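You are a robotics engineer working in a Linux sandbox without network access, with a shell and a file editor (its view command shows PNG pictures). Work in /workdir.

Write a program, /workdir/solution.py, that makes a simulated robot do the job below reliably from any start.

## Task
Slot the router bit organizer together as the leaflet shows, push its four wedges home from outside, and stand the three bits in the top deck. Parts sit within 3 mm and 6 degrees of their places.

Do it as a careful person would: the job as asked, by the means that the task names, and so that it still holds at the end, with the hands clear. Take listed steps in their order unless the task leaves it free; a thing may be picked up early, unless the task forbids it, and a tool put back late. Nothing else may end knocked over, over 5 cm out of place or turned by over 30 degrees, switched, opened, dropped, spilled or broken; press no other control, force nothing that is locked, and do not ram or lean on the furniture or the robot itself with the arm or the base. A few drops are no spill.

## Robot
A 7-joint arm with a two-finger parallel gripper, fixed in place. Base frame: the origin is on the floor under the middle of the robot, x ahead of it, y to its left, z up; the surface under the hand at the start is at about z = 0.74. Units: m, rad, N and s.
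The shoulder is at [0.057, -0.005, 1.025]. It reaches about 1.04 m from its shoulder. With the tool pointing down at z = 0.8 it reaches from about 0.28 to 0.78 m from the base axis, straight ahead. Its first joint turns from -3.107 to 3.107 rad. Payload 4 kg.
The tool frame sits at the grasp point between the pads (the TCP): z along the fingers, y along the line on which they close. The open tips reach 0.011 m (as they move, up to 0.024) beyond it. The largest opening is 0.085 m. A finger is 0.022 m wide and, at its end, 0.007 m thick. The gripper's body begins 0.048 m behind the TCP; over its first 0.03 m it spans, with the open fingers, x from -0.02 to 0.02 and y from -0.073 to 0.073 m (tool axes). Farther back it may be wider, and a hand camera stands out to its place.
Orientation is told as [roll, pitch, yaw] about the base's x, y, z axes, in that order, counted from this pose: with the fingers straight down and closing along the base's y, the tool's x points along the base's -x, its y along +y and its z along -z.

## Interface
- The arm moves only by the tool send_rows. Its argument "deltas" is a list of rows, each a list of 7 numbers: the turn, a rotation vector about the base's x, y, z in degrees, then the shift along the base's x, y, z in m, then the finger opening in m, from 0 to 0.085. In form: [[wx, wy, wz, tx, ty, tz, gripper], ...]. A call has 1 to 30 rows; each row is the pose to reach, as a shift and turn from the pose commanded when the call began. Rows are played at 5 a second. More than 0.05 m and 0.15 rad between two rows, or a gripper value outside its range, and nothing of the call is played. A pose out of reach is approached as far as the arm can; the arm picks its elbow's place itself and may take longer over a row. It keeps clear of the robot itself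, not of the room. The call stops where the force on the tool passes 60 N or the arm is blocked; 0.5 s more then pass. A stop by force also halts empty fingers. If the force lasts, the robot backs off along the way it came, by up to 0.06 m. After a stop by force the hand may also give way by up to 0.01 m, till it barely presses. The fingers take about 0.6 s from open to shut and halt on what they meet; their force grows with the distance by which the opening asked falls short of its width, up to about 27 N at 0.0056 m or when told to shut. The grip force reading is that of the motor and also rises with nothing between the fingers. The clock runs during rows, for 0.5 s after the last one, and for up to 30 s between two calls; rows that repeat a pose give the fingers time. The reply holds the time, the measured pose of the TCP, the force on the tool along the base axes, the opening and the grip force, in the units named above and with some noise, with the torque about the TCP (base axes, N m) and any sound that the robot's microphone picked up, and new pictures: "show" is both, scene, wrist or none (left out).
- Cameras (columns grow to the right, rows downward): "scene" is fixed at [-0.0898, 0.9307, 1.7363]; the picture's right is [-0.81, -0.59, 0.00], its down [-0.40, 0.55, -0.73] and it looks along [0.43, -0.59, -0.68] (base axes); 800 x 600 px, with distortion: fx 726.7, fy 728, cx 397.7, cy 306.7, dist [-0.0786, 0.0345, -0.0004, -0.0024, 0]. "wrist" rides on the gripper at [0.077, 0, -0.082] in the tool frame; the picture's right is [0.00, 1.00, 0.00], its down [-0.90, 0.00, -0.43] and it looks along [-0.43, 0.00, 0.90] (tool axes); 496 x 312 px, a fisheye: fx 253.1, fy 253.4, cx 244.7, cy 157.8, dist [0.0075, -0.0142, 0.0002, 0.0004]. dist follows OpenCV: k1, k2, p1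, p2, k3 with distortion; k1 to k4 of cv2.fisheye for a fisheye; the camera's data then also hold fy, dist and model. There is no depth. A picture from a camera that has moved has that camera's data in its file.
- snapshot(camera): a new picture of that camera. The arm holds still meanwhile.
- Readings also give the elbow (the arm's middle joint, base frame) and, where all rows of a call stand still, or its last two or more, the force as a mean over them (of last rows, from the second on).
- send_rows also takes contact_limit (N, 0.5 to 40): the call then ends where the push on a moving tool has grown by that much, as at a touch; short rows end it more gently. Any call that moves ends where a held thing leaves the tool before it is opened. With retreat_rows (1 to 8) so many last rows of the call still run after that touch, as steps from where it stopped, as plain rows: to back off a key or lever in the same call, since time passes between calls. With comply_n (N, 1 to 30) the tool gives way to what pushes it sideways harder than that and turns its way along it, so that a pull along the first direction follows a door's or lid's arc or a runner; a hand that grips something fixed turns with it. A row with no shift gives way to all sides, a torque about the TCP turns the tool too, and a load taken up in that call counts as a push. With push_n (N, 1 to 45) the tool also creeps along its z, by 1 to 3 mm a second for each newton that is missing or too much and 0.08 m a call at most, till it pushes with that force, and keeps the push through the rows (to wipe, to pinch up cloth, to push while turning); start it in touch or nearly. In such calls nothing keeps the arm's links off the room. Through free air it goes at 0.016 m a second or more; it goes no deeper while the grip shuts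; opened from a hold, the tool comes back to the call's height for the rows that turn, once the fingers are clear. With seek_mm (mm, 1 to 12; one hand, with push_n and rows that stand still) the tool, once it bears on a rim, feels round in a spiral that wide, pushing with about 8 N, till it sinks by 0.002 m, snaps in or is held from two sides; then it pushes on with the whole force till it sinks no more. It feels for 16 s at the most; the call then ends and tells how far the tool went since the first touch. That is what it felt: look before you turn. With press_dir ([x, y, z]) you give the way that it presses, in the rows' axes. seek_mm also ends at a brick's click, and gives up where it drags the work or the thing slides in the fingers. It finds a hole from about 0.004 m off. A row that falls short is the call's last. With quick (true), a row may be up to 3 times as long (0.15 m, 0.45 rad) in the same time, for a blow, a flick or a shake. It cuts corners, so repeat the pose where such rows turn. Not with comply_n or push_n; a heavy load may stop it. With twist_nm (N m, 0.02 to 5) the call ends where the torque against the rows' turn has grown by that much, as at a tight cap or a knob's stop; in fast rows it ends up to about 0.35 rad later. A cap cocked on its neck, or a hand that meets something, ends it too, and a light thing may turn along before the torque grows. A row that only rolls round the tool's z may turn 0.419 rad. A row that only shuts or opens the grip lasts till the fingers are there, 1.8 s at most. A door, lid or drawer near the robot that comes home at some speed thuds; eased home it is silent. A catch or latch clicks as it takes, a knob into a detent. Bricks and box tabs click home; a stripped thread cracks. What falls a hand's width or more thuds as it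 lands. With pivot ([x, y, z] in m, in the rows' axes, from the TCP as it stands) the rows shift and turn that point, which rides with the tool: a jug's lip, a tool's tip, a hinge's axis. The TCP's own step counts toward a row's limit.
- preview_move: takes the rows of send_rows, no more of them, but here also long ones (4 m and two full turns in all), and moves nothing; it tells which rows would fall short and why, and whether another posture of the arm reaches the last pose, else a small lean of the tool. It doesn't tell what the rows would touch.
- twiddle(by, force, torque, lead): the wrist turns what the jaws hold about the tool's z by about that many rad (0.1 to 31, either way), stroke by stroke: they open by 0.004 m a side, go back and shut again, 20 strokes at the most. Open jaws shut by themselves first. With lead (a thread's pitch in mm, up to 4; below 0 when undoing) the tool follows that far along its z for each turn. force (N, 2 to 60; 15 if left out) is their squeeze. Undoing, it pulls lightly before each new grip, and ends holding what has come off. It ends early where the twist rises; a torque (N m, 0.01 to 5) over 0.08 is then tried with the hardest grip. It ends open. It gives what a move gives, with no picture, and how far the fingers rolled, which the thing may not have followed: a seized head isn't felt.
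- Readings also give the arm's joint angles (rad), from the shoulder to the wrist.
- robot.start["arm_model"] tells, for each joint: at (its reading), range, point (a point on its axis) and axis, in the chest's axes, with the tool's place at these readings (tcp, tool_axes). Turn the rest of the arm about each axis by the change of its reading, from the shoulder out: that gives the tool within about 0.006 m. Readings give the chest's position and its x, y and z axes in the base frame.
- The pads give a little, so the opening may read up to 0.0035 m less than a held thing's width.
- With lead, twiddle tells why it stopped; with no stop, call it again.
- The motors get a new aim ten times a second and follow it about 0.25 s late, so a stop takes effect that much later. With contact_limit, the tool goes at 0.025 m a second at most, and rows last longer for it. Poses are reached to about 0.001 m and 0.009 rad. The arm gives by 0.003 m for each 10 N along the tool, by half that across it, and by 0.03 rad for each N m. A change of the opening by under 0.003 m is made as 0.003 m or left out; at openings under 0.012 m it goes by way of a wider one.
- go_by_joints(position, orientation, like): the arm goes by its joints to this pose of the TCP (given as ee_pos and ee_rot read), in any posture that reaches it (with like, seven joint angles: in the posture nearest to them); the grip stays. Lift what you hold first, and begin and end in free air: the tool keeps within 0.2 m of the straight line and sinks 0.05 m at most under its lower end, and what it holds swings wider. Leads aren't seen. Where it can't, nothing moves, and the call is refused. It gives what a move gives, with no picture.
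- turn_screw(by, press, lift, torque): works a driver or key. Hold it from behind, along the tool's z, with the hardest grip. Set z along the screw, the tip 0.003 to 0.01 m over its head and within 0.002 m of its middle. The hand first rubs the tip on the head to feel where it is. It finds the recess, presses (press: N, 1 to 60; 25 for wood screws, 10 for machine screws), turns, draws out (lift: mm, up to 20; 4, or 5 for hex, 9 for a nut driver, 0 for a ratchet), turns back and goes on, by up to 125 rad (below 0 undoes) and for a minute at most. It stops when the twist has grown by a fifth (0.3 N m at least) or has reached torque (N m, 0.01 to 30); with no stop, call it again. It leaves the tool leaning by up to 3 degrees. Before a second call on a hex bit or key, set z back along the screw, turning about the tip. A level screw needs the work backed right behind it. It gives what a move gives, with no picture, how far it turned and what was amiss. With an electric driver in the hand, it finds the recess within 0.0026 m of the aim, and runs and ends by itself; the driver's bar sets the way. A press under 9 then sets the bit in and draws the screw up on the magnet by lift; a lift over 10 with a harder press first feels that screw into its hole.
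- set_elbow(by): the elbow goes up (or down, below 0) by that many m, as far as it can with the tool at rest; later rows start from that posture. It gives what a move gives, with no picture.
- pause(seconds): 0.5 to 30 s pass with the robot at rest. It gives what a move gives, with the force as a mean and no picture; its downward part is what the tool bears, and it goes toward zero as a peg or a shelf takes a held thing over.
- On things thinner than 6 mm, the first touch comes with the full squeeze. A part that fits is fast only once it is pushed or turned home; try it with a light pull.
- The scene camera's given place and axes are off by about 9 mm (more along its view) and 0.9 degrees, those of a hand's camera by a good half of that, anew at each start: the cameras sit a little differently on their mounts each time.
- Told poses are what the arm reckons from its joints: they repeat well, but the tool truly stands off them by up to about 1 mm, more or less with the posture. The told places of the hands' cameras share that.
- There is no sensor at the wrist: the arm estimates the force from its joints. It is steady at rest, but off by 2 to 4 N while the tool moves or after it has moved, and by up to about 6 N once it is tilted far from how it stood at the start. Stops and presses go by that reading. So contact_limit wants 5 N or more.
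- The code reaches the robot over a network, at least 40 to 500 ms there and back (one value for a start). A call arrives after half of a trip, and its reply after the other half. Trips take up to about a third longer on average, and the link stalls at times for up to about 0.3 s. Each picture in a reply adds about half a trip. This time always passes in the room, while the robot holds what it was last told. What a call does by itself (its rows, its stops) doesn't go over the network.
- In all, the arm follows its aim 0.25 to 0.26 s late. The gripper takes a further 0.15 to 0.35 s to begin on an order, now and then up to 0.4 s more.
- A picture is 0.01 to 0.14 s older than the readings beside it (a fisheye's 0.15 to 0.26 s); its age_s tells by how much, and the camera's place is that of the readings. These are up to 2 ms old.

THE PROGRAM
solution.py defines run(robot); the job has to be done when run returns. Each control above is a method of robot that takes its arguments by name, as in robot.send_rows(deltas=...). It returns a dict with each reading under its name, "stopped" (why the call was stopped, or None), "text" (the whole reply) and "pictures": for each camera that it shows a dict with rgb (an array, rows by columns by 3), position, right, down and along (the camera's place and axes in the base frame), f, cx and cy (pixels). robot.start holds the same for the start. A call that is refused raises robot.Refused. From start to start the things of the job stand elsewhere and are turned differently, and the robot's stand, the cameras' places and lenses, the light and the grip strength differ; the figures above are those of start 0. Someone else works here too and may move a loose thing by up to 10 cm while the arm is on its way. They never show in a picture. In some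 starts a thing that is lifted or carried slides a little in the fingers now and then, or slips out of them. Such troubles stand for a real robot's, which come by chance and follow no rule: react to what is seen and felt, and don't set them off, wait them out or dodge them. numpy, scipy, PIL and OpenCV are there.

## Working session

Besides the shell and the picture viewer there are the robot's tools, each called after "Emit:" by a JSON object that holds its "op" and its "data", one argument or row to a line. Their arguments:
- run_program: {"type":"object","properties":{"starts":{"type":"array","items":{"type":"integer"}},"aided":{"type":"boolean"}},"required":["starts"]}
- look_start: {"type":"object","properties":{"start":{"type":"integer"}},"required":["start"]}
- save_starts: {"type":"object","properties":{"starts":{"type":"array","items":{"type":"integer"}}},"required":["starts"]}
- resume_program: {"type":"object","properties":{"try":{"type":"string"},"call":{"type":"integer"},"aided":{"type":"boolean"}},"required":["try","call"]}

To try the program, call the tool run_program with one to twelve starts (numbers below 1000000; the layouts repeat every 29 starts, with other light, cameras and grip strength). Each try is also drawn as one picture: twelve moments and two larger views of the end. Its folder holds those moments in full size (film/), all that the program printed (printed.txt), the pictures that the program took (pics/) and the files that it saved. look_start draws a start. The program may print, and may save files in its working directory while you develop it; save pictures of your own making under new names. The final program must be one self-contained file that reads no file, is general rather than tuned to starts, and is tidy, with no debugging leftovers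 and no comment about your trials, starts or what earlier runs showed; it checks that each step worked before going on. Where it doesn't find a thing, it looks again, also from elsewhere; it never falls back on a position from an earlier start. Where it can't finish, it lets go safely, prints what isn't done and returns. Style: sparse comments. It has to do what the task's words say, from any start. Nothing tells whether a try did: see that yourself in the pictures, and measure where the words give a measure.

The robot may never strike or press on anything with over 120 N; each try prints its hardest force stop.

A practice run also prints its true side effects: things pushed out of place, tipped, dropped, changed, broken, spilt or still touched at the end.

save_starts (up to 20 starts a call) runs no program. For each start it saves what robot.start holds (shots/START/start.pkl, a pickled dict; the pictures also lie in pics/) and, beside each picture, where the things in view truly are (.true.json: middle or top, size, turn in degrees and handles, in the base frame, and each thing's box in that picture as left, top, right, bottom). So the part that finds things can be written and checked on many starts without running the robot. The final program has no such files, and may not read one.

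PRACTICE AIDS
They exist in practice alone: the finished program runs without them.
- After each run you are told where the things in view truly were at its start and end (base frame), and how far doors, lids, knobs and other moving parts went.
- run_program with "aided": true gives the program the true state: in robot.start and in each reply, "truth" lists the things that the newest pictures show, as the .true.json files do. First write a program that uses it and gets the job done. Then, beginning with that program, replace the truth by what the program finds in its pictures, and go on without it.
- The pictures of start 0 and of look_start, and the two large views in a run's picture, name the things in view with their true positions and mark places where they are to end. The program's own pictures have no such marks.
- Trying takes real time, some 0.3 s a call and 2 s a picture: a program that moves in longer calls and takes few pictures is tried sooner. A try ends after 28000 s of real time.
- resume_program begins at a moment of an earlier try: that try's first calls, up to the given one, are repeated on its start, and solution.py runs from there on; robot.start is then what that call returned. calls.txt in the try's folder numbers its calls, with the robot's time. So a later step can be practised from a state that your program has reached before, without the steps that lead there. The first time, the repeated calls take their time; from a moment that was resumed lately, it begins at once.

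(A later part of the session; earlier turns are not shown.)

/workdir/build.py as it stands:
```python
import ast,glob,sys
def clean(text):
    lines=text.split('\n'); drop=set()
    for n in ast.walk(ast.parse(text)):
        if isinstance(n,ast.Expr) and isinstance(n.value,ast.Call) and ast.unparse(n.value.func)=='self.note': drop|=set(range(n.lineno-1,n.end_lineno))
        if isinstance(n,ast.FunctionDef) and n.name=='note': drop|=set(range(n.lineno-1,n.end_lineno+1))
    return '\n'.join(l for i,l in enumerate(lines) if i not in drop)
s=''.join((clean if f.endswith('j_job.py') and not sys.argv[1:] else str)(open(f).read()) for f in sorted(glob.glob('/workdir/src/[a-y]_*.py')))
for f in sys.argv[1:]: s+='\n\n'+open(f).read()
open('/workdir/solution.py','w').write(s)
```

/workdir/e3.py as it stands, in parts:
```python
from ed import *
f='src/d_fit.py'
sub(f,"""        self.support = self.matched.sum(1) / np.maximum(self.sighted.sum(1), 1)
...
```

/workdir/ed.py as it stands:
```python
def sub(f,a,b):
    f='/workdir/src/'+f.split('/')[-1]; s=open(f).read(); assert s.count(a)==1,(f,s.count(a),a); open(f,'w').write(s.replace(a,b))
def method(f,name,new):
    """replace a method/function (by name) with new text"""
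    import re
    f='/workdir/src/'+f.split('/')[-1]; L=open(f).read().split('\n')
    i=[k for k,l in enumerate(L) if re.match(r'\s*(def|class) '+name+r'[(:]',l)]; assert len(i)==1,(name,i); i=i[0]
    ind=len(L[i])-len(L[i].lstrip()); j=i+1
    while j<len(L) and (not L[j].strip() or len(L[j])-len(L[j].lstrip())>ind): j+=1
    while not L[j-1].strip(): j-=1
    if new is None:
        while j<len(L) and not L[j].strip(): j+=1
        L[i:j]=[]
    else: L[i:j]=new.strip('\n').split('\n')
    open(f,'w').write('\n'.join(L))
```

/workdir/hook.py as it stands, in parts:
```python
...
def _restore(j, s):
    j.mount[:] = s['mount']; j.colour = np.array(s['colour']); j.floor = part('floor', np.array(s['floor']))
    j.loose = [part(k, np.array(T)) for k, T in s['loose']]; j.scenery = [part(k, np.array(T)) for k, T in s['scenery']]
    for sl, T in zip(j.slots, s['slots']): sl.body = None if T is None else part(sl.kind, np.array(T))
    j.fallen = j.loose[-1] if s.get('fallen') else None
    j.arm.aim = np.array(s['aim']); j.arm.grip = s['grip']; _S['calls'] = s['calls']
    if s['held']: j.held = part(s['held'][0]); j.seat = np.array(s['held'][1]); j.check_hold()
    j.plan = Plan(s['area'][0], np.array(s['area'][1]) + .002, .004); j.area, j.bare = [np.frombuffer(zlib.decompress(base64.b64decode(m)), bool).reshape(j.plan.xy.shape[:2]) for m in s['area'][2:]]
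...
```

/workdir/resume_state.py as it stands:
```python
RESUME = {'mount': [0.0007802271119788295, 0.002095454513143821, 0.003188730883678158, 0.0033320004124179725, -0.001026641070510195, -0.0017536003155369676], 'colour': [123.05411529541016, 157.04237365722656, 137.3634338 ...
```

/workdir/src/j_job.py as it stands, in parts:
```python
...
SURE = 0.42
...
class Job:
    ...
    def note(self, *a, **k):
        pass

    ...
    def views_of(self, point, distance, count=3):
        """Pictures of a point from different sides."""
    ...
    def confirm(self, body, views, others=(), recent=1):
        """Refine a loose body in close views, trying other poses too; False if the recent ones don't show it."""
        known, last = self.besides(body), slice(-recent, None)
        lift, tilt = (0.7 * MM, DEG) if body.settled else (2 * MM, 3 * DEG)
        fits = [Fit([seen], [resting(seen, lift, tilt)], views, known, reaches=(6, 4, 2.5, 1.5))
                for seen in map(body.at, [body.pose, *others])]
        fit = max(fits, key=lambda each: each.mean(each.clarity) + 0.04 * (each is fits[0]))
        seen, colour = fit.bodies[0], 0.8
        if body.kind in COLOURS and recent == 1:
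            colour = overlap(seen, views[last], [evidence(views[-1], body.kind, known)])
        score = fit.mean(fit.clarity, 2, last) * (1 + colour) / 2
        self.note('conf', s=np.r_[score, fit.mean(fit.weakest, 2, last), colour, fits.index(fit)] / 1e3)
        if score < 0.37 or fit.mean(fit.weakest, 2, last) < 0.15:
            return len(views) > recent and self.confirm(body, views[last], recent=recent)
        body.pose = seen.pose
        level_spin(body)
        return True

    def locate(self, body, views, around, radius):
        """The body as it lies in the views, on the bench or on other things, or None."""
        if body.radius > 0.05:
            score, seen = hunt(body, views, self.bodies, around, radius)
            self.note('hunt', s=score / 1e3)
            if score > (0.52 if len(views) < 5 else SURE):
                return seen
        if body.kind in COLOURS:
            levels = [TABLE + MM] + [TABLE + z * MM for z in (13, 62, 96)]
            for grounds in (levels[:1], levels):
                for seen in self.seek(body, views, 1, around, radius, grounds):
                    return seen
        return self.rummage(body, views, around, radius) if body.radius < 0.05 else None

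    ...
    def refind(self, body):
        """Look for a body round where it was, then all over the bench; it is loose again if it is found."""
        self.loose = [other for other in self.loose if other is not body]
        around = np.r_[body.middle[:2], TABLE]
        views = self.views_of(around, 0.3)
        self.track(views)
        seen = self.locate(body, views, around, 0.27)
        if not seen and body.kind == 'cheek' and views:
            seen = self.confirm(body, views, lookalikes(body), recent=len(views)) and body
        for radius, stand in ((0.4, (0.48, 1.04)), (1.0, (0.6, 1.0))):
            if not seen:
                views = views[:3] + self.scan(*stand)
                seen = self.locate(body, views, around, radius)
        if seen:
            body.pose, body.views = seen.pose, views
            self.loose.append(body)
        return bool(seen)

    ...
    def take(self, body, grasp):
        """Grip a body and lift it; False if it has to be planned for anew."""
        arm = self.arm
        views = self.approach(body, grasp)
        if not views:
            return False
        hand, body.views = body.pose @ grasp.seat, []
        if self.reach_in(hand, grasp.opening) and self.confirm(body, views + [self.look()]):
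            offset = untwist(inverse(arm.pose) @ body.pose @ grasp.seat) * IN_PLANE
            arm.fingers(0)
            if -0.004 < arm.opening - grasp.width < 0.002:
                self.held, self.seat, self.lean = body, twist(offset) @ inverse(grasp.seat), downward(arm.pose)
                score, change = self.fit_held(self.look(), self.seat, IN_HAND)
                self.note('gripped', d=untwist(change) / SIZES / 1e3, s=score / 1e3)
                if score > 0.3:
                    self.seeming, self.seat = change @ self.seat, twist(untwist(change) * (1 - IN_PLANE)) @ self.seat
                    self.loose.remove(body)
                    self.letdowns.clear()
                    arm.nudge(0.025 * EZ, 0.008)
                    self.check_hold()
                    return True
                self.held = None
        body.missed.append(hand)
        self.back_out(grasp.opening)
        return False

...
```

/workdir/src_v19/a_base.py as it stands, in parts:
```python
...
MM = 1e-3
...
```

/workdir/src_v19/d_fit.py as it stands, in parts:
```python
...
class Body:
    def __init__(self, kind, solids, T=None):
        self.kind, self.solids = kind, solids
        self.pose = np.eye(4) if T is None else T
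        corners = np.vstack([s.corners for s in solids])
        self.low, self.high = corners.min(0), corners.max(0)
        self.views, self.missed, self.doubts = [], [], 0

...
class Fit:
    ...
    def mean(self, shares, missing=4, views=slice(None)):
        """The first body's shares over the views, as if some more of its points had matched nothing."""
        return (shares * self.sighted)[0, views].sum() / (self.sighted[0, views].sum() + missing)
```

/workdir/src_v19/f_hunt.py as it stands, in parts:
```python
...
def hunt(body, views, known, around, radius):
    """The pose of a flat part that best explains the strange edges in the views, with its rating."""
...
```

```bash
cd /workdir; for f in runs/01[3-9]*/log.txt runs/02*/log.txt; do if ! grep -q INJECT $f; then awk -v f=$f '/ take /{k=$5; at=$6" "$7" "$8; t=$1} / took True/{t=$1} /SLIPPED/{printf "%s %s from %s dt %d ", f, k, at, $1-t; s=1} / refind /{ if(s){print $6,$7,$8,$9; s=0}} /FILL/{if(s){print "-"; s=0}}' $f; fi; done | sed 's/runs.//; s/.log.txt//' | grep -E "red|blue|yellow"; grep -E "take red|SLIPPED|refind" runs/027_start98/log.txt | tail -8 | cut -c1-150;  grep -E "take red|SLIPPED|refind" runs/027_start101/log.txt | tail -5 | cut -c1-150
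```

```text
013_start25 red from bit [588. 256. dt 16 bit None [236. 452.
014_start12 blue from bit [ 640. dt 3 bit True [682. 80.
014_start14 red from bit [771. 277. dt 2 bit True [766. 277.
014_start15 blue from bit [565. 74. dt 22 bit True [579. 70.
014_start17 yellow from bit [810. 363. dt 3 bit True [470. 537.
014_start17 yellow from bit [152. 488. dt 80 bit True [354. 545.
014_start5 yellow from bit [ 468. dt 2 bit True [ 466.
015_start17 blue from bit [677. 276. dt 1 bit True [585. 315.
015_start17 blue from bit [664. 208. dt 2 bit True [609. 395.
015_start17 yellow from bit [809. 363. dt 19 bit True [803. 395.
015_start23 yellow from bit [669. 449. dt 31 bit True [695. 445.
017_start39 blue from bit [555. 513. dt 19 bit True [544. 539.
017_start39 blue from bit [636. 164. dt 3 bit True [563. 301.
021_start77 yellow from bit [489. 240. dt 1 bit True [514. 227.
021_start78 yellow from bit [657. 208. dt 17 bit True [657. 208.
021_start80 blue from bit [534. 282. dt 2 bit True [586. 393.
971 c473 p147  take red bit [564. 136. 755.] cost 11.5 lean 9 open 43/37 seat [ 0.  16.  30.1] -> aside
982 c477 p149  take red bit [589. 147. 754.] cost 15.2 lean 2 open 43/37 seat [ 0.  16.1 28. ] -> aside
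1004 c479 p150  take red bit [564. 136. 755.] cost 11.6 lean 9 open 43/37 seat [ 0.  16.  30.1] -> aside
1038 c496 p155  take red bit [353. 288. 752.] cost 9.3 lean 37 open 43/37 seat [ 0.  15.8 40.1] -> aside
1060 c508 p159    SLIPPED F [0.6 1.8 0.8]
1134 c549 p174   refind red bit False [350. 420. 842.] [0.13 0.09 0.99]
1288 c632 p207   refind red bit False [499.  71. 776.] [-0.  0.  1.]
1362 c665 p222   refind red bit False [499.  71. 775.] [-0.  0.  1.]
783 c441 p148  take red bit [769. 277. 763.] cost 1.9 lean 15 open 43/37 seat [-5.8  0.  56.6] -> red bit
806 c453 p152    SLIPPED F [ 1.2 -0.6 -1.4]
1006 c542 p185   refind red bit False [250. 502. 933.] [-0.  0.  1.]
1163 c611 p212   refind red bit False [286. 463. 776.] [0. 0. 1.]
1346 c689 p242   refind red bit False [286. 463. 776.] [0. 0. 1.]
```

```bash
cd /workdir; cat > e5.py <<'E'
from ed import *
sub('d_fit.py',"self.views, self.missed, self.doubts = [], [], 0","self.views, self.missed, self.doubts, self.steady = [], [], 0, False")
sub('j_job.py','''        """Refine a loose body in close views, trying other poses too; False if the recent ones don't show it."""
''','''        """Refine a loose body in close views, trying other poses too; False if the recent ones don't show it.

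        Less is asked for a body that a search has found unmoved, since a plate seen edge-on shows little.
        """
''')
sub('j_job.py',"if score < 0.37 or fit.mean(fit.weakest, 2, last) < 0.15:","if score < 0.27 or not body.steady and (score < 0.37 or fit.mean(fit.weakest, 2, last) < 0.15):")
sub('j_job.py','''            if score > (0.52 if len(views) < 5 else SURE):
                return seen
''','''            if 0.2 < score < 0.52:
                close = self.views_of(seen.middle, 0.28)
                closer, again = hunt(body, close, self.bodies, seen.middle, 0.15)
                self.note('rehunt', s=closer / 1e3)
                if closer > max(score, SURE):
                    score, seen, views[:] = closer, again, close
            if score > (0.52 if len(views) < 5 else SURE):
                return seen
''')
sub('j_job.py','''            body.pose, body.views = seen.pose, views
''','''            body.steady = body.radius > 0.05 and np.linalg.norm(seen.middle - body.middle) < 2 * MM
            body.pose, body.views = seen.pose, views
''')
sub('j_job.py','''                    self.loose.remove(body)
                    self.letdowns.clear()
''','''                    body.steady = False
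                    self.loose.remove(body)
                    self.letdowns.clear()
''')
E
python e5.py; cat res.py; cat ev.py; cat hook.py | head -80
```

```text
import sys,pickle,os
D=pickle.load(open(f'runs/{sys.argv[1]}/dev.pkl','rb')); s=D['states'][int(sys.argv[2])]
open('resume_state.py','w').write('RESUME = '+repr(s)+'\n')
os.system('python build.py resume_state.py hook.py '+' '.join(sys.argv[3:])); print('call',s['calls'])
import sys,re,glob
# one line per run: compact event list
for d in sorted(glob.glob(f'runs/{sys.argv[1]}_start*'),key=lambda s:int(s.split('start')[1])):
    if len(sys.argv)>2 and d.split('start')[1] not in sys.argv[2:]: continue
    o=[]
    for l in open(d+'/log.txt'):
        w=l.split()
        if len(w)<4 or not w[0].isdigit(): continue
        p=w[2]
        if w[3]=='take': o.append('|'+w[4][:2]+('>aside' if 'aside' in l else '')+p)
        elif w[3]=='push': o.append('%.0f'%float(w[5]))
        elif w[3]=='pinch': o.append('P%.1f'%float(w[5]))
        elif w[3]=='tumble': o.append('tumble'+w[5])
        elif w[3]=='hunt': o.append('hunt'+w[5])
        elif w[3] in('INJECT','SHOVE','SLID','SLIPPED','REFUSED','TRAVEL','SAG','PARK','LOST','AUDIT','Traceback'): o.append(w[3]+p)
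        elif w[3] in('confirm','track') and w[4]=='False': o.append('no-'+w[3]+p)
        elif w[3]=='refind': o.append('refind'+p)
        elif w[3]=='took' and w[4]=='False': o.append('x')
        elif w[3]=='TEXT' and 'thud' not in l: o.append('T:'+' '.join(w[4:9]))
        elif w[3]=='END': o.append('END %ss real %s cpu %s'%(w[0],w[5],w[7]))
    print(d.split('start')[1]+':',' '.join(o))
import pickle, time, traceback, base64, zlib
_log = open('log.txt', 'w'); _looks = []; _states = []
np.set_printoptions(precision=2, suppress=True, linewidth=200)
def _six(v): return np.round(np.r_[np.array(v[:3]) * 1e3, np.array(v[3:6]) / DEG], 2)
_S = dict(clock=0, calls=0, job=None)
def _say(*a): print('%.0f c%d p%d' % (_S['clock'], _S['calls'], len(_looks)), *a, file=_log, flush=True)
def _state(j):
    return dict(mount=j.mount.tolist(), colour=j.colour.tolist(), floor=j.floor.pose.tolist() if j.floor else None, loose=[(b.kind, b.pose.tolist()) for b in j.loose],
                scenery=[(b.kind, b.pose.tolist()) for b in j.scenery], slots=[s.body.pose.tolist() if s.body else None for s in j.slots],
                held=(j.held.kind, j.seat.tolist()) if j.held else None, aim=j.arm.aim.tolist(), grip=j.arm.grip, calls=_S['calls'], fallen=bool(j.loose and j.fallen is j.loose[-1]),
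                area=None if j.area is None else (j.plan.xy[0, 0].tolist(), j.plan.xy[-1, -1].tolist(), *[base64.b64encode(zlib.compress(m.tobytes())).decode() for m in (j.area, j.bare)]))
def _restore(j, s):
    j.mount[:] = s['mount']; j.colour = np.array(s['colour']); j.floor = part('floor', np.array(s['floor']))
    j.loose = [part(k, np.array(T)) for k, T in s['loose']]; j.scenery = [part(k, np.array(T)) for k, T in s['scenery']]
    for sl, T in zip(j.slots, s['slots']): sl.body = None if T is None else part(sl.kind, np.array(T))
    j.fallen = j.loose[-1] if s.get('fallen') else None
    j.arm.aim = np.array(s['aim']); j.arm.grip = s['grip']; _S['calls'] = s['calls']
    if s['held']: j.held = part(s['held'][0]); j.seat = np.array(s['held'][1]); j.check_hold()
    j.plan = Plan(s['area'][0], np.array(s['area'][1]) + .002, .004); j.area, j.bare = [np.frombuffer(zlib.decompress(base64.b64decode(m)), bool).reshape(j.plan.xy.shape[:2]) for m in s['area'][2:]]
class _Robot:
    def __init__(self, r): self._r = r; self.start = r.start; self.Refused = r.Refused
    def __getattr__(self, n):
        def f(**k):
            try: r = getattr(self._r, n)(**k)
            except self.Refused as e: _say('REFUSED', n, str(e)[:200]); raise
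            _S['calls'] += 1; _S['clock'] = r.get('clock', _S['clock']); _S['reply'] = r
            if 'truth' in r: _S['truth'] = r['truth']
            if n == 'go_by_joints': _say('  jump', np.array(r['joint angles']))
            t = r.get('text', '')
            if r.get('stopped'): _say('  STOP', str(r['stopped'])[:90], 'F', np.array(r['force']))
            for l in t.split('\n'):
                if any(w in l for w in ('sound', 'short', 'click', 'thud')): _say('  TEXT', l[:200])
            return r
        return f
def _wrap(cls, name, before=None, after=None):
    if not hasattr(cls, name): return
    f = getattr(cls, name)
    def g(self, *a, **k):
        x = before(self, *a, **k) if before else None
        r = f(self, *a, **k)
        if after: after(self, x, r, *a, **k)
        return r
    setattr(cls, name, g)
_fits = []
_wrap(Fit, '_judge', after=lambda f, x, r: _fits.append(f) or _fits.__delitem__(slice(0, -4)))
_wrap(Job, 'look', after=lambda j, x, v: _looks.append(dict(_state(j), area=None, hand=v.hand, truth=_S.get('truth'), opening=j.arm.opening, clock=_S['clock'])))
_wrap(Job, 'audit', lambda j: _say('AUDIT'))
def _fill0(j, slots, *a): _states.append(_state(j)); _say('FILL', len(_states) - 1, [s.name for s in slots])
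_wrap(Job, 'fill', _fill0)
def _take0(j, b, g, *a):
    T = b.pose @ g.seat; _say(' take', b.kind, (b.middle * 1e3).round(), 'cost %.1f lean %.0f open %.0f/%.0f' % (g.cost, np.arccos(-T[2, 2]) / DEG, g.opening * 1e3, g.release * 1e3), 'seat', (g.seat[:3, 3] * 1e3).round(1), '->', g.goal.slot.name if g.goal.slot else 'aside')
_wrap(Job, 'take', _take0, lambda j, x, r, *a: _say(' took', r, 'opening %.1f' % (j.arm.opening * 1e3)))
_wrap(Job, 'confirm', lambda j, b, *a, **k: b.pose.copy(), lambda j, x, r, b, *a, **k: _say('  confirm', r, _six(untwist(inverse(x) @ b.pose)) if b.kind not in BITS else (b.pose - x)[:3, 3] * 1e3, 'z %.1f' % (b.cloud[:, 2].min() * 1e3)))
#_wrap(Job, 'watch_hold', lambda j, *a: j.seat.copy(), lambda j, x, r, *a: _say('  hold', r, _six(untwist(j.seat @ inverse(x))), _fits[-1].support))
_wrap(Job, 'track', lambda j, *a, **k: j.floor.pose.copy(), lambda j, x, r, v, focus=(), *a, **k: _say('  track', r, _six(untwist(inverse(x) @ j.floor.pose)), *[_six(untwist(inverse(j.floor.pose @ s.place) @ s.body.pose)) for s in focus if s.body]))
_wrap(Job, 'refind', after=lambda j, x, r, b, *a, **k: _say('  refind', b.kind, r, (b.middle * 1e3).round(), b.pose[2, :3]))
_wrap(Job, 'travel', after=lambda j, x, r, T, *a, **k: (not r) and _say('  TRAVEL FAILED', T[:3, 3]))
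_wrap(Job, 'survey', after=lambda j, x, r: _say('survey', _six(j.mount), [b.kind for b in j.bodies]))
Job.note = lambda j, *a, **k: _say('  ', *a, *['%s %s' % (n, np.round(np.array(v) * 1e3, 2)) for n, v in k.items()], 'F', np.array(_S.get('reply', {}).get('force', 0)))
_run = run
def run(robot):
    t0 = time.time()
    try:
        if 'RESUME' in globals():
            Job.survey = lambda j: _restore(j, RESUME)
        _run(_Robot(robot))
    except Exception:
        _say(traceback.format_exc()); print(traceback.format_exc()[-200:])
    _say('END real %.0f cpu %.0f' % (time.time() - t0, time.process_time()))
    pickle.dump(dict(looks=_looks, states=_states), open('dev.pkl', 'wb'))
```

```bash
cd /workdir; cat > e5.py <<'E'
from ed import *
sub('j_job.py','''                close = self.views_of(seen.middle, 0.28)
                closer, again = hunt(body, close, self.bodies, seen.middle, 0.15)
                self.note('rehunt', s=closer / 1e3)
                if closer > max(score, SURE):
                    score, seen, views[:] = closer, again, close
            if score > (0.52 if len(views) < 5 else SURE):
''','''                views += self.views_of(seen.middle, 0.28)
                score, seen = hunt(body, views, self.bodies, seen.middle, 0.15)
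                self.note('hunt', s=score / 1e3)
            if score > SURE:
''')
sub('j_job.py','''"""The body as it lies in the views, on the bench or on other things, or None."""''','''"""The body as it lies in the views, on the bench or on other things, or None; a doubtful find adds views."""''')
E
python e5.py; grep -n "FILL" runs/027_start99/log.txt | sed -n 9,12p; python res.py 027_start99 10
```

```text
135:282 c137 p52 FILL 8 ['lower deck']
137:282 c137 p52 FILL 9 ['top deck']
155:334 c163 p59 FILL 10 ['top deck']
170:373 c179 p64 FILL 11 ['top deck']
call 163
```

Emit:
{"op": "resume_program", "data": {
  "try": "027_start99",
  "call": 163,
  "aided": true
}}

```text
start 99: the program ran to its end; ended at 865 s after 273 calls; force stops 0; side effects: none; picture: runs/028_start99/film.png
truly, at the start (base frame, m): organizer floor middle [0.535, 0.133, 0.748], turned -8.0 degrees; stepped cheek middle [0.491, 0.295, 0.798], turned -90.0 degrees; stepped cheek middle [0.491, 0.355, 0.798], turned -90.0 degrees; notched rail middle [0.417, 0.521, 0.758], turned 168.0 degrees; drilled deck middle [0.539, -0.424, 0.746], turned 104.0 degrees; locking wedge middle [0.339, -0.157, 0.75], turned -66.0 degrees; locking wedge middle [0.474, -0.043, 0.752], turned -171.0 degrees; drilled deck middle [0.411, -0.323, 0.746], turned -95.0 degrees; locking wedge middle [0.47, -0.137, 0.75], turned 78.0 degrees; locking wedge middle [0.506, -0.252, 0.75], turned -33.0 degrees; red router bit middle [0.515, -0.145, 0.762], turned -109.0 degrees; yellow router bit middle [0.571, -0.211, 0.765], turned -148.0 degrees; blue router bit middle [0.64, -0.114, 0.766], turned 161.0 degrees
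truly, at the end (base frame, m): organizer floor middle [0.534, 0.132, 0.748], turned -9.0 degrees; stepped cheek middle [0.46, 0.14, 0.798], turned -9.0 degrees; stepped cheek middle [0.608, 0.117, 0.798], turned -9.0 degrees; notched rail middle [0.527, 0.081, 0.772], turned 171.0 degrees; drilled deck middle [0.53, 0.105, 0.796], turned 171.0 degrees; locking wedge middle [0.463, 0.175, 0.846], turned 171.0 degrees; locking wedge middle [0.453, 0.117, 0.812], turned 171.0 degrees; drilled deck middle [0.54, 0.163, 0.83], turned -9.0 degrees; locking wedge middle [0.616, 0.151, 0.846], turned -9.0 degrees; locking wedge middle [0.607, 0.093, 0.812], turned -9.0 degrees; red router bit middle [0.499, 0.169, 0.83], turned -73.0 degrees; yellow router bit middle [0.54, 0.162, 0.833], turned -112.0 degrees; blue router bit middle [0.582, 0.157, 0.834], turned -179.0 degrees; leaflet middle [0.817, 0.098, 0.873], turned -87.0 degrees
The organizer is built and the bits stand in it.
```

```bash
cd /workdir; grep -n "FILL" runs/027_start103/log.txt | tail -4; python res.py 027_start103 7
```

```text
81:317 c152 p55 FILL 4 ['left cheek', 'right cheek']
93:351 c169 p60 FILL 5 ['left cheek', 'right cheek']
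121:393 c195 p69 FILL 6 ['left cheek', 'right cheek']
123:393 c195 p69 FILL 7 ['right cheek']
call 195
```

Emit:
{"op": "resume_program", "data": {
  "try": "027_start103",
  "call": 195,
  "aided": true
}}

```text
start 103: the program ran to its end; ended at 418 s after 12 calls; force stops 0; side effects: none; picture: runs/029_start103/film.png
truly, at the start (base frame, m): organizer floor middle [0.421, -0.01, 0.748], turned -113.0 degrees; stepped cheek middle [0.442, 0.195, 0.798], turned -90.0 degrees; stepped cheek middle [0.442, 0.255, 0.798], turned -90.0 degrees; notched rail middle [0.44, 0.339, 0.758], turned -13.0 degrees; drilled deck middle [0.303, -0.353, 0.746], turned 97.0 degrees; locking wedge middle [0.568, -0.053, 0.75], turned 94.0 degrees; locking wedge middle [0.529, -0.228, 0.75], turned 21.0 degrees; drilled deck middle [0.422, -0.388, 0.746], turned -90.0 degrees; locking wedge middle [0.506, -0.341, 0.75], turned 76.0 degrees; locking wedge middle [0.579, -0.474, 0.75], turned -58.0 degrees; red router bit middle [0.417, -0.183, 0.764], turned -178.0 degrees; yellow router bit middle [0.74, -0.335, 0.765], turned 157.0 degrees; blue router bit middle [0.471, -0.183, 0.768], turned 144.0 degrees; leaflet middle [0.759, -0.024, 0.873], turned -76.0 degrees
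truly, at the end (base frame, m): organizer floor middle [0.421, -0.01, 0.748], turned -113.0 degrees; stepped cheek middle [0.448, 0.06, 0.799], turned -113.0 degrees; stepped cheek middle [0.668, -0.035, 0.773], turned -165.0 degrees; notched rail middle [0.44, 0.339, 0.758], turned -13.0 degrees; drilled deck middle [0.303, -0.353, 0.746], turned 97.0 degrees; locking wedge middle [0.568, -0.053, 0.75], turned 94.0 degrees; locking wedge middle [0.529, -0.228, 0.75], turned 21.0 degrees; drilled deck middle [0.422, -0.388, 0.746], turned -90.0 degrees; locking wedge middle [0.506, -0.341, 0.75], turned 76.0 degrees; locking wedge middle [0.579, -0.474, 0.75], turned -58.0 degrees; red router bit middle [0.417, -0.183, 0.764], turned -178.0 degrees; yellow router bit middle [0.74, -0.335, 0.765], turned 157.0 degrees; blue router bit middle [0.471, -0.183, 0.768], turned 144.0 degrees; leaflet middle [0.759, -0.024, 0.873], turned -76.0 degrees
~~~~~~~~^^^^^^^^
  File "solution.py", line 1574, in scan
    scene = View(self.robot.start['pictures']['scene'], np.zeros(6))
                 ~~~~~~~~~~~~~~~~~~~~~~~~~~~~^^^^^^^^^
KeyError: 'scene'
```

```bash
cd /workdir; grep -E "hunt|refind|confirm" runs/029_start103/log.txt | cut -c1-120; python - <<'E'
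s=open('hook.py').read()
s=s.replace("            Job.survey = lambda j: _restore(j, RESUME)\n","            Job.survey = lambda j: _restore(j, RESUME)\n            robot.start.setdefault('pictures', {})\n            if 'scene' not in robot.start['pictures']: robot.start['pictures']['scene'] = robot.snapshot(camera='scene')['pictures']['scene']\n")
open('hook.py','w').write(s)
E
python res.py 027_start103 7
```

```text
418 c207 p3    hunt s 0.19 F 0
418 c207 p3   confirm False [ 0. -0.  0.  0.  0.  0.] z 742.5
    if any(self.refind(part(kind, self.floor.pose)) for kind in kinds):
    if any(self.refind(part(kind, self.floor.pose)) for kind in kinds):
  File "solution.py", line 1714, in refind
call 195
```

Emit:
{"op": "resume_program", "data": {
  "try": "027_start103",
  "call": 195,
  "aided": true
}}

```text
start 103: the program ran to its end; ended at 1208 s after 415 calls; force stops 0; side effects: none; picture: runs/030_start103/film.png
truly, at the start (base frame, m): organizer floor middle [0.421, -0.01, 0.748], turned -113.0 degrees; stepped cheek middle [0.442, 0.195, 0.798], turned -90.0 degrees; stepped cheek middle [0.442, 0.255, 0.798], turned -90.0 degrees; notched rail middle [0.44, 0.339, 0.758], turned -13.0 degrees; drilled deck middle [0.303, -0.353, 0.746], turned 97.0 degrees; locking wedge middle [0.568, -0.053, 0.75], turned 94.0 degrees; locking wedge middle [0.529, -0.228, 0.75], turned 21.0 degrees; drilled deck middle [0.422, -0.388, 0.746], turned -90.0 degrees; locking wedge middle [0.506, -0.341, 0.75], turned 76.0 degrees; locking wedge middle [0.579, -0.474, 0.75], turned -58.0 degrees; red router bit middle [0.417, -0.183, 0.764], turned -178.0 degrees; yellow router bit middle [0.74, -0.335, 0.765], turned 157.0 degrees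; blue router bit middle [0.471, -0.183, 0.768], turned 144.0 degrees; leaflet middle [0.759, -0.024, 0.873], turned -76.0 degrees
truly, at the end (base frame, m): organizer floor middle [0.421, -0.01, 0.748], turned -113.0 degrees; stepped cheek middle [0.448, 0.059, 0.798], turned -113.0 degrees; stepped cheek middle [0.388, -0.078, 0.798], turned -113.0 degrees; notched rail middle [0.374, 0.01, 0.772], turned -113.0 degrees; drilled deck middle [0.45, -0.024, 0.83], turned 67.0 degrees; locking wedge middle [0.365, -0.071, 0.812], turned -113.0 degrees; locking wedge middle [0.426, 0.072, 0.812], turned 67.0 degrees; drilled deck middle [0.396, 0.0, 0.796], turned -113.0 degrees; locking wedge middle [0.419, -0.095, 0.846], turned -113.0 degrees; locking wedge middle [0.481, 0.047, 0.846], turned 67.0 degrees; red router bit middle [0.467, 0.014, 0.83], turned -156.0 degrees; yellow router bit middle [0.45, -0.024, 0.833], turned 149.0 degrees; blue router bit middle [0.434, -0.062, 0.834], turned 151.0 degrees; leaflet middle [0.76, -0.024, 0.873], turned -76.0 degrees
The organizer is built and the bits stand in it.
```

```bash
cd /workdir; cp -r src src_v20; python build.py; wc -l solution.py; grep -n "note(" solution.py; grep -n "open(\|pickle\|truth" solution.py; awk 'length>120' solution.py | wc -l; python -c "import solution"
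```

```text
2214 solution.py
1092:        self.note(robot.start)
1095:    def note(self, reply):
1109:                self.note(self.robot.send_rows(deltas=np.round(rows, 6).tolist(), **options))
1130:            self.note(self.robot.go_by_joints(position=T[:3, 3].tolist(), orientation=[float(a) for a in euler(T)],
0
```

Emit:
{"op": "run_program", "data": {
  "starts": [108,109,110,111,112,113,114,115,116,117]
}}

```text
start 108: the program ran to its end; ended at 627 s after 341 calls; force stops 0; side effects: none; picture: runs/031_start108/film.png
truly, at the start (base frame, m): organizer floor middle [0.229, 0.466, 0.748], turned -126.0 degrees; stepped cheek middle [0.174, 0.591, 0.798], turned -45.0 degrees; stepped cheek middle [0.132, 0.634, 0.798], turned -45.0 degrees; notched rail middle [0.073, 0.66, 0.758], turned 46.0 degrees; drilled deck middle [0.427, 0.169, 0.746], turned 135.0 degrees; locking wedge middle [0.695, 0.166, 0.75], turned 28.0 degrees; locking wedge middle [0.336, 0.374, 0.752], turned 173.0 degrees; drilled deck middle [0.433, 0.26, 0.748], turned -43.0 degrees; locking wedge middle [0.483, 0.348, 0.752], turned 127.0 degrees; locking wedge middle [0.344, 0.15, 0.75], turned 117.0 degrees; red router bit middle [0.777, 0.264, 0.762], turned 130.0 degrees; yellow router bit middle [0.415, 0.469, 0.767], turned -120.0 degrees; blue router bit middle [0.467, 0.4, 0.768], turned 141.0 degrees
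truly, at the end (base frame, m): organizer floor middle [0.229, 0.466, 0.748], turned -127.0 degrees; stepped cheek middle [0.187, 0.404, 0.798], turned 53.0 degrees; stepped cheek middle [0.276, 0.524, 0.798], turned 53.0 degrees; notched rail middle [0.271, 0.435, 0.772], turned 54.0 degrees; drilled deck middle [0.204, 0.485, 0.83], turned -127.0 degrees; locking wedge middle [0.297, 0.512, 0.812], turned 53.0 degrees; locking wedge middle [0.204, 0.387, 0.812], turned -127.0 degrees; drilled deck middle [0.251, 0.449, 0.796], turned 53.0 degrees; locking wedge middle [0.157, 0.422, 0.846], turned -127.0 degrees; locking wedge middle [0.25, 0.547, 0.846], turned 53.0 degrees; red router bit middle [0.179, 0.452, 0.83], turned -178.0 degrees; yellow router bit middle [0.204, 0.484, 0.833], turned -96.0 degrees; blue router bit middle [0.229, 0.518, 0.834], turned 163.0 degrees
The organizer is built and the bits stand in it.

start 109: the program ran to its end; ended at 695 s after 334 calls; force stops 0; side effects: none; picture: runs/031_start109/film.png
truly, at the start (base frame, m): organizer floor middle [0.293, 0.43, 0.748], turned 134.0 degrees; stepped cheek middle [0.174, 0.591, 0.798], turned -45.0 degrees; stepped cheek middle [0.132, 0.634, 0.798], turned -45.0 degrees; notched rail middle [0.357, 0.621, 0.758], turned 136.0 degrees; drilled deck middle [0.492, 0.087, 0.746], turned -36.0 degrees; locking wedge middle [0.493, 0.231, 0.75], turned -91.0 degrees; locking wedge middle [0.507, 0.37, 0.752], turned -177.0 degrees; drilled deck middle [0.634, 0.136, 0.746], turned -57.0 degrees; locking wedge middle [0.44, 0.485, 0.751], turned -82.0 degrees; locking wedge middle [0.755, 0.165, 0.75], turned 125.0 degrees; red router bit middle [0.803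, 0.197, 0.762], turned 52.0 degrees; yellow router bit middle [0.7, 0.398, 0.765], turned 81.0 degrees; blue router bit middle [0.534, 0.281, 0.766], turned 110.0 degrees
truly, at the end (base frame, m): organizer floor middle [0.293, 0.43, 0.748], turned 135.0 degrees; stepped cheek middle [0.239, 0.481, 0.798], turned -45.0 degrees; stepped cheek middle [0.344, 0.375, 0.798], turned -45.0 degrees; notched rail middle [0.256, 0.394, 0.772], turned 135.0 degrees; drilled deck middle [0.317, 0.452, 0.83], turned -45.0 degrees; locking wedge middle [0.329, 0.356, 0.812], turned -45.0 degrees; locking wedge middle [0.22, 0.466, 0.812], turned 135.0 degrees; drilled deck middle [0.274, 0.411, 0.796], turned -45.0 degrees; locking wedge middle [0.371, 0.397, 0.846], turned -48.0 degrees; locking wedge middle [0.262, 0.507, 0.846], turned 135.0 degrees; red router bit middle [0.288, 0.482, 0.83], turned 127.0 degrees; yellow router bit middle [0.316, 0.453, 0.833], turned 112.0 degrees; blue router bit middle [0.346, 0.422, 0.834], turned 139.0 degrees; leaflet middle [0.548, 0.632, 0.873], turned -48.0 degrees
The organizer is built and the bits stand in it.

start 110: the program ran to its end; ended at 794 s after 353 calls; force stops 0; side effects: none; picture: runs/031_start110/film.png
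truly, at the start (base frame, m): organizer floor middle [0.176, 0.386, 0.748], turned -55.0 degrees; stepped cheek middle [0.139, 0.556, 0.798], turned -45.0 degrees; stepped cheek middle [0.097, 0.599, 0.798], turned -45.0 degrees; notched rail middle [0.11, 0.733, 0.758], turned -107.0 degrees; drilled deck middle [0.456, 0.078, 0.746], turned 117.0 degrees; locking wedge middle [0.435, 0.275, 0.752], turned 118.0 degrees; locking wedge middle [0.365, 0.398, 0.752], turned -43.0 degrees; drilled deck middle [0.616, 0.124, 0.746], turned 124.0 degrees; locking wedge middle [0.4, 0.329, 0.752], turned -25.0 degrees; locking wedge middle [0.429, 0.413, 0.752], turned 149.0 degrees; red router bit middle [0.54, 0.256, 0.762], turned -167.0 degrees; yellow router bit middle [0.669, 0.45, 0.765], turned 58.0 degrees; blue router bit middle [0.333, 0.233, 0.768], turned 148.0 degrees; leaflet middle [0.453, 0.631, 0.873], turned -47.0 degrees
truly, at the end (base frame, m): organizer floor middle [0.177, 0.386, 0.748], turned -55.0 degrees; stepped cheek middle [0.217, 0.323, 0.798], turned -56.0 degrees; stepped cheek middle [0.131, 0.446, 0.798], turned -56.0 degrees; notched rail middle [0.134, 0.357, 0.772], turned 125.0 degrees; drilled deck middle [0.203, 0.404, 0.83], turned 124.0 degrees; locking wedge middle [0.11, 0.435, 0.812], turned 125.0 degrees; locking wedge middle [0.198, 0.307, 0.812], turned -56.0 degrees; drilled deck middle [0.154, 0.371, 0.796], turned 125.0 degrees; locking wedge middle [0.247, 0.341, 0.846], turned -56.0 degrees; locking wedge middle [0.159, 0.468, 0.846], turned 124.0 degrees; red router bit middle [0.179, 0.439, 0.83], turned -117.0 degrees; yellow router bit middle [0.203, 0.405, 0.833], turned 108.0 degrees; blue router bit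 middle [0.226, 0.37, 0.834], turned 165.0 degrees; leaflet middle [0.453, 0.631, 0.873], turned -47.0 degrees
The organizer is built and the bits stand in it.

start 111: the program ran to its end; ended at 758 s after 354 calls; force stops 0; side effects: none; picture: runs/031_start111/film.png
truly, at the start (base frame, m): organizer floor middle [0.24, 0.509, 0.748], turned 128.0 degrees; stepped cheek middle [0.139, 0.627, 0.798], turned -45.0 degrees; stepped cheek middle [0.097, 0.669, 0.798], turned -45.0 degrees; notched rail middle [0.011, 0.723, 0.758], turned 87.0 degrees; drilled deck middle [0.389, 0.18, 0.746], turned -39.0 degrees; locking wedge middle [0.447, 0.475, 0.751], turned -111.0 degrees; locking wedge middle [0.655, 0.38, 0.75], turned 149.0 degrees; drilled deck middle [0.502, 0.183, 0.746], turned -48.0 degrees; locking wedge middle [0.389, 0.292, 0.75], turned 37.0 degrees; locking wedge middle [0.543, 0.239, 0.75], turned -86.0 degrees; red router bit middle [0.637, 0.458, 0.762], turned 14.0 degrees; yellow router bit middle [0.72, 0.414, 0.765], turned -18.0 degrees; blue router bit middle [0.698, 0.313, 0.766], turned -4.0 degrees
truly, at the end (base frame, m): organizer floor middle [0.241, 0.51, 0.748], turned 127.0 degrees; stepped cheek middle [0.193, 0.567, 0.798], turned -53.0 degrees; stepped cheek middle [0.284, 0.448, 0.798], turned -53.0 degrees; notched rail middle [0.199, 0.478, 0.772], turned -53.0 degrees; drilled deck middle [0.266, 0.528, 0.83], turned -53.0 degrees; locking wedge middle [0.171, 0.554, 0.812], turned 127.0 degrees; locking wedge middle [0.313, 0.467, 0.846], turned -53.0 degrees; drilled deck middle [0.219, 0.493, 0.796], turned -53.0 degrees; locking wedge middle [0.219, 0.59, 0.846], turned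 127.0 degrees; locking wedge middle [0.266, 0.431, 0.812], turned -53.0 degrees; red router bit middle [0.241, 0.561, 0.83], turned 65.0 degrees; yellow router bit middle [0.266, 0.528, 0.833], turned 3.0 degrees; blue router bit middle [0.291, 0.495, 0.834], turned 48.0 degrees; leaflet middle [0.515, 0.709, 0.873], turned -36.0 degrees
The organizer is built and the bits stand in it.

start 112: the program ran to its end; ended at 750 s after 399 calls; force stops 0; side effects: none; picture: runs/031_start112/film.png
truly, at the start (base frame, m): organizer floor middle [0.285, 0.467, 0.748], turned 48.0 degrees; stepped cheek middle [0.139, 0.627, 0.798], turned -45.0 degrees; stepped cheek middle [0.097, 0.669, 0.798], turned -45.0 degrees; notched rail middle [-0.004, 0.705, 0.758], turned -165.0 degrees; drilled deck middle [0.471, 0.081, 0.746], turned -67.0 degrees; locking wedge middle [0.454, 0.477, 0.751], turned -156.0 degrees; locking wedge middle [0.412, 0.349, 0.752], turned -161.0 degrees; drilled deck middle [0.511, 0.206, 0.746], turned -48.0 degrees; locking wedge middle [0.276, 0.257, 0.75], turned -160.0 degrees; locking wedge middle [0.511, 0.444, 0.75], turned -124.0 degrees; red router bit middle [0.637, 0.431, 0.762], turned 159.0 degrees; yellow router bit middle [0.686, 0.238, 0.765], turned -172.0 degrees; blue router bit middle [0.507, 0.291, 0.766], turned 125.0 degrees
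truly, at the end (base frame, m): organizer floor middle [0.285, 0.465, 0.748], turned 48.0 degrees; stepped cheek middle [0.238, 0.407, 0.798], turned 48.0 degrees; stepped cheek middle [0.338, 0.519, 0.798], turned 48.0 degrees; notched rail middle [0.324, 0.43, 0.772], turned 48.0 degrees; drilled deck middle [0.262, 0.486, 0.83], turned 48.0 degrees; locking wedge middle [0.254, 0.388, 0.812], turned -132.0 degrees; locking wedge middle [0.357, 0.504, 0.812], turned 48.0 degrees; drilled deck middle [0.306, 0.446, 0.796], turned 48.0 degrees; locking wedge middle [0.313, 0.544, 0.846], turned 48.0 degrees; locking wedge middle [0.21, 0.429, 0.846], turned -132.0 degrees; red router bit middle [0.234, 0.456, 0.83], turned -98.0 degrees; yellow router bit middle [0.262, 0.486, 0.833], turned -124.0 degrees; blue router bit middle [0.291, 0.518, 0.834], turned 154.0 degrees; leaflet middle [0.587, 0.633, 0.873], turned -44.0 degrees
The organizer is built and the bits stand in it.

start 113: the program ran to its end; ended at 839 s after 408 calls; force stops 0; side effects: none; picture: runs/031_start113/film.png
truly, at the start (base frame, m): organizer floor middle [0.35, 0.491, 0.748], turned -45.0 degrees; stepped cheek middle [0.174, 0.662, 0.798], turned -45.0 degrees; stepped cheek middle [0.132, 0.705, 0.798], turned -45.0 degrees; notched rail middle [0.153, 0.456, 0.758], turned 127.0 degrees; drilled deck middle [0.503, 0.105, 0.746], turned 128.0 degrees; locking wedge middle [0.473, 0.533, 0.751], turned -152.0 degrees; locking wedge middle [0.541, 0.41, 0.75], turned 114.0 degrees; drilled deck middle [0.591, 0.249, 0.746], turned 48.0 degrees; locking wedge middle [0.261, 0.368, 0.75], turned 56.0 degrees; locking wedge middle [0.747, 0.252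, 0.75], turned 99.0 degrees; red router bit middle [0.3, 0.332, 0.762], turned 162.0 degrees; yellow router bit middle [0.584, 0.348, 0.765], turned -170.0 degrees; blue router bit middle [0.707, 0.194, 0.766], turned 131.0 degrees
truly, at the end (base frame, m): organizer floor middle [0.351, 0.491, 0.748], turned -44.0 degrees; stepped cheek middle [0.295, 0.541, 0.798], turned -45.0 degrees; stepped cheek middle [0.402, 0.436, 0.798], turned -45.0 degrees; notched rail middle [0.314, 0.454, 0.772], turned 136.0 degrees; drilled deck middle [0.373, 0.513, 0.83], turned 136.0 degrees; locking wedge middle [0.428, 0.46, 0.846], turned -45.0 degrees; locking wedge middle [0.275, 0.526, 0.812], turned 135.0 degrees; drilled deck middle [0.331, 0.472, 0.796], turned 136.0 degrees; locking wedge middle [0.387, 0.417, 0.812], turned -45.0 degrees; locking wedge middle [0.317, 0.568, 0.846], turned 137.0 degrees; red router bit middle [0.344, 0.543, 0.83], turned 178.0 degrees; yellow router bit middle [0.374, 0.513, 0.833], turned -140.0 degrees; blue router bit middle [0.404, 0.484, 0.834], turned 161.0 degrees; leaflet middle [0.479, 0.764, 0.873], turned -55.0 degrees
The organizer is built and the bits stand in it.

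start 114: the program ran to its end; ended at 727 s after 353 calls; force stops 0; side effects: none; picture: runs/031_start114/film.png
truly, at the start (base frame, m): organizer floor middle [0.492, 0.2, 0.748], turned -71.0 degrees; stepped cheek middle [0.491, 0.395, 0.798], turned -90.0 degrees; stepped cheek middle [0.491, 0.455, 0.798], turned -90.0 degrees; notched rail middle [0.514, 0.58, 0.758], turned -156.0 degrees; drilled deck middle [0.341, -0.151, 0.746], turned -87.0 degrees; locking wedge middle [0.329, 0.156, 0.75], turned -59.0 degrees; locking wedge middle [0.461, 0.028, 0.752], turned -23.0 degrees; drilled deck middle [0.474, -0.143, 0.746], turned -117.0 degrees; locking wedge middle [0.537, 0.023, 0.752], turned -46.0 degrees; locking wedge middle [0.66, 0.11, 0.75], turned 97.0 degrees; red router bit middle [0.628, 0.228, 0.762], turned 73.0 degrees; yellow router bit middle [0.705, -0.126, 0.765], turned -9.0 degrees; blue router bit middle [0.751, -0.109, 0.766], turned 11.0 degrees
truly, at the end (base frame, m): organizer floor middle [0.491, 0.199, 0.748], turned -72.0 degrees; stepped cheek middle [0.464, 0.269, 0.798], turned -72.0 degrees; stepped cheek middle [0.511, 0.126, 0.798], turned -72.0 degrees; notched rail middle [0.441, 0.182, 0.772], turned 108.0 degrees; drilled deck middle [0.521, 0.208, 0.83], turned -72.0 degrees; locking wedge middle [0.496, 0.282, 0.846], turned 108.0 degrees; locking wedge middle [0.545, 0.135, 0.846], turned -72.0 degrees; drilled deck middle [0.465, 0.19, 0.796], turned -72.0 degrees; locking wedge middle [0.489, 0.116, 0.812], turned -72.0 degrees; locking wedge middle [0.44, 0.264, 0.812], turned 108.0 degrees; red router bit middle [0.508, 0.248, 0.83], turned 77.0 degrees; yellow router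 bit middle [0.521, 0.209, 0.833], turned 24.0 degrees; blue router bit middle [0.534, 0.169, 0.834], turned 29.0 degrees; leaflet middle [0.814, 0.23, 0.873], turned -95.0 degrees
The organizer is built and the bits stand in it.

start 115: the program ran to its end; ended at 700 s after 343 calls; force stops 0; side effects: none; picture: runs/031_start115/film.png
truly, at the start (base frame, m): organizer floor middle [0.437, -0.003, 0.748], turned -89.0 degrees; stepped cheek middle [0.491, 0.245, 0.798], turned -90.0 degrees; stepped cheek middle [0.491, 0.305, 0.798], turned -90.0 degrees; notched rail middle [0.536, 0.404, 0.758], turned -160.0 degrees; drilled deck middle [0.367, -0.353, 0.746], turned -85.0 degrees; locking wedge middle [0.563, 0.074, 0.752], turned 38.0 degrees; locking wedge middle [0.753, -0.316, 0.75], turned 123.0 degrees; drilled deck middle [0.488, -0.276, 0.746], turned -85.0 degrees; locking wedge middle [0.577, 0.148, 0.752], turned 160.0 degrees; locking wedge middle [0.557, -0.471, 0.75], turned 55.0 degrees; red router bit middle [0.738, -0.2, 0.762], turned -154.0 degrees; yellow router bit middle [0.552, -0.364, 0.765], turned 123.0 degrees; blue router bit middle [0.637, -0.01, 0.766], turned -173.0 degrees
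truly, at the end (base frame, m): organizer floor middle [0.437, 0.005, 0.748], turned -90.0 degrees; stepped cheek middle [0.433, 0.08, 0.798], turned -90.0 degrees; stepped cheek middle [0.433, -0.07, 0.798], turned -90.0 degrees; notched rail middle [0.384, 0.005, 0.772], turned 90.0 degrees; drilled deck middle [0.468, 0.005, 0.83], turned -90.0 degrees; locking wedge middle [0.468, 0.082, 0.846], turned 90.0 degrees; locking wedge middle [0.467, -0.073, 0.846], turned -90.0 degrees; drilled deck middle [0.409, 0.005, 0.796], turned -90.0 degrees; locking wedge middle [0.408, -0.072, 0.812], turned -90.0 degrees; locking wedge middle [0.409, 0.083, 0.812], turned 90.0 degrees; red router bit middle [0.469, 0.046, 0.83], turned -139.0 degrees; yellow router bit middle [0.468, 0.005, 0.833], turned 153.0 degrees; blue router bit middle [0.468, -0.037, 0.834], turned -173.0 degrees; leaflet middle [0.811, 0.118, 0.873], turned -82.0 degrees
The organizer is built and the bits stand in it.

start 116: the program ran to its end; ended at 783 s after 349 calls; force stops 0; side effects: none; picture: runs/031_start116/film.png
truly, at the start (base frame, m): organizer floor middle [0.528, 0.263, 0.748], turned 9.0 degrees; stepped cheek middle [0.541, 0.395, 0.798], turned -90.0 degrees; stepped cheek middle [0.541, 0.455, 0.798], turned -90.0 degrees; notched rail middle [0.5, 0.547, 0.758], turned -32.0 degrees; drilled deck middle [0.41, -0.22, 0.746], turned -90.0 degrees; locking wedge middle [0.653, 0.003, 0.751], turned -178.0 degrees; locking wedge middle [0.586, -0.276, 0.75], turned 43.0 degrees; drilled deck middle [0.49, -0.161, 0.746], turned -81.0 degrees; locking wedge middle [0.678, 0.124, 0.75], turned -113.0 degrees; locking wedge middle [0.575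, -0.138, 0.75], turned 117.0 degrees; red router bit middle [0.668, -0.323, 0.762], turned 22.0 degrees; yellow router bit middle [0.813, -0.158, 0.765], turned 155.0 degrees; blue router bit middle [0.423, -0.024, 0.766], turned -157.0 degrees
truly, at the end (base frame, m): organizer floor middle [0.533, 0.261, 0.748], turned 8.0 degrees; stepped cheek middle [0.46, 0.247, 0.798], turned 8.0 degrees; stepped cheek middle [0.609, 0.268, 0.798], turned 8.0 degrees; notched rail middle [0.541, 0.208, 0.772], turned -172.0 degrees; drilled deck middle [0.53, 0.291, 0.83], turned 8.0 degrees; locking wedge middle [0.453, 0.281, 0.846], turned -172.0 degrees; locking wedge middle [0.615, 0.244, 0.812], turned 8.0 degrees; drilled deck middle [0.538, 0.233, 0.796], turned 8.0 degrees; locking wedge middle [0.606, 0.302, 0.846], turned 8.0 degrees; locking wedge middle [0.461, 0.222, 0.812], turned -172.0 degrees; red router bit middle [0.489, 0.286, 0.83], turned 89.0 degrees; yellow router bit middle [0.53, 0.291, 0.833], turned -167.0 degrees; blue router bit middle [0.571, 0.297, 0.834], turned -119.0 degrees; leaflet middle [0.831, 0.168, 0.873], turned -86.0 degrees
The organizer is built and the bits stand in it.

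start 117: the program ran to its end; ended at 682 s after 343 calls; force stops 0; side effects: none; picture: runs/031_start117/film.png
truly, at the start (base frame, m): organizer floor middle [0.328, 0.417, 0.748], turned -46.0 degrees; stepped cheek middle [0.174, 0.591, 0.798], turned -45.0 degrees; stepped cheek middle [0.132, 0.634, 0.798], turned -45.0 degrees; notched rail middle [0.01, 0.719, 0.758], turned -14.0 degrees; drilled deck middle [0.447, 0.107, 0.746], turned -33.0 degrees; locking wedge middle [0.451, 0.474, 0.751], turned 153.0 degrees; locking wedge middle [0.568, 0.23, 0.75], turned -52.0 degrees; drilled deck middle [0.559, 0.147, 0.746], turned -45.0 degrees; locking wedge middle [0.537, 0.351, 0.75], turned 44.0 degrees; locking wedge middle [0.418, 0.298, 0.752], turned 160.0 degrees; red router bit middle [0.632, 0.233, 0.762], turned 59.0 degrees; yellow router bit middle [0.515, 0.296, 0.765], turned -56.0 degrees; blue router bit middle [0.69, 0.135, 0.766], turned 35.0 degrees; leaflet middle [0.626, 0.54, 0.873], turned -38.0 degrees
truly, at the end (base frame, m): organizer floor middle [0.327, 0.417, 0.748], turned -46.0 degrees; stepped cheek middle [0.272, 0.468, 0.798], turned -46.0 degrees; stepped cheek middle [0.377, 0.361, 0.798], turned -45.0 degrees; notched rail middle [0.29, 0.38, 0.772], turned -46.0 degrees; drilled deck middle [0.349, 0.439, 0.83], turned -46.0 degrees; locking wedge middle [0.253, 0.453, 0.812], turned 134.0 degrees; locking wedge middle [0.404, 0.384, 0.846], turned -45.0 degrees; drilled deck middle [0.307, 0.397, 0.796], turned -46.0 degrees; locking wedge middle [0.361, 0.342, 0.812], turned -46.0 degrees; locking wedge middle [0.295, 0.494, 0.846], turned 134.0 degrees; red router bit middle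 [0.32, 0.469, 0.83], turned 105.0 degrees; yellow router bit middle [0.35, 0.439, 0.833], turned -26.0 degrees; blue router bit middle [0.379, 0.409, 0.834], turned 79.0 degrees; leaflet middle [0.626, 0.54, 0.873], turned -38.0 degrees
The organizer is built and the bits stand in it.
```

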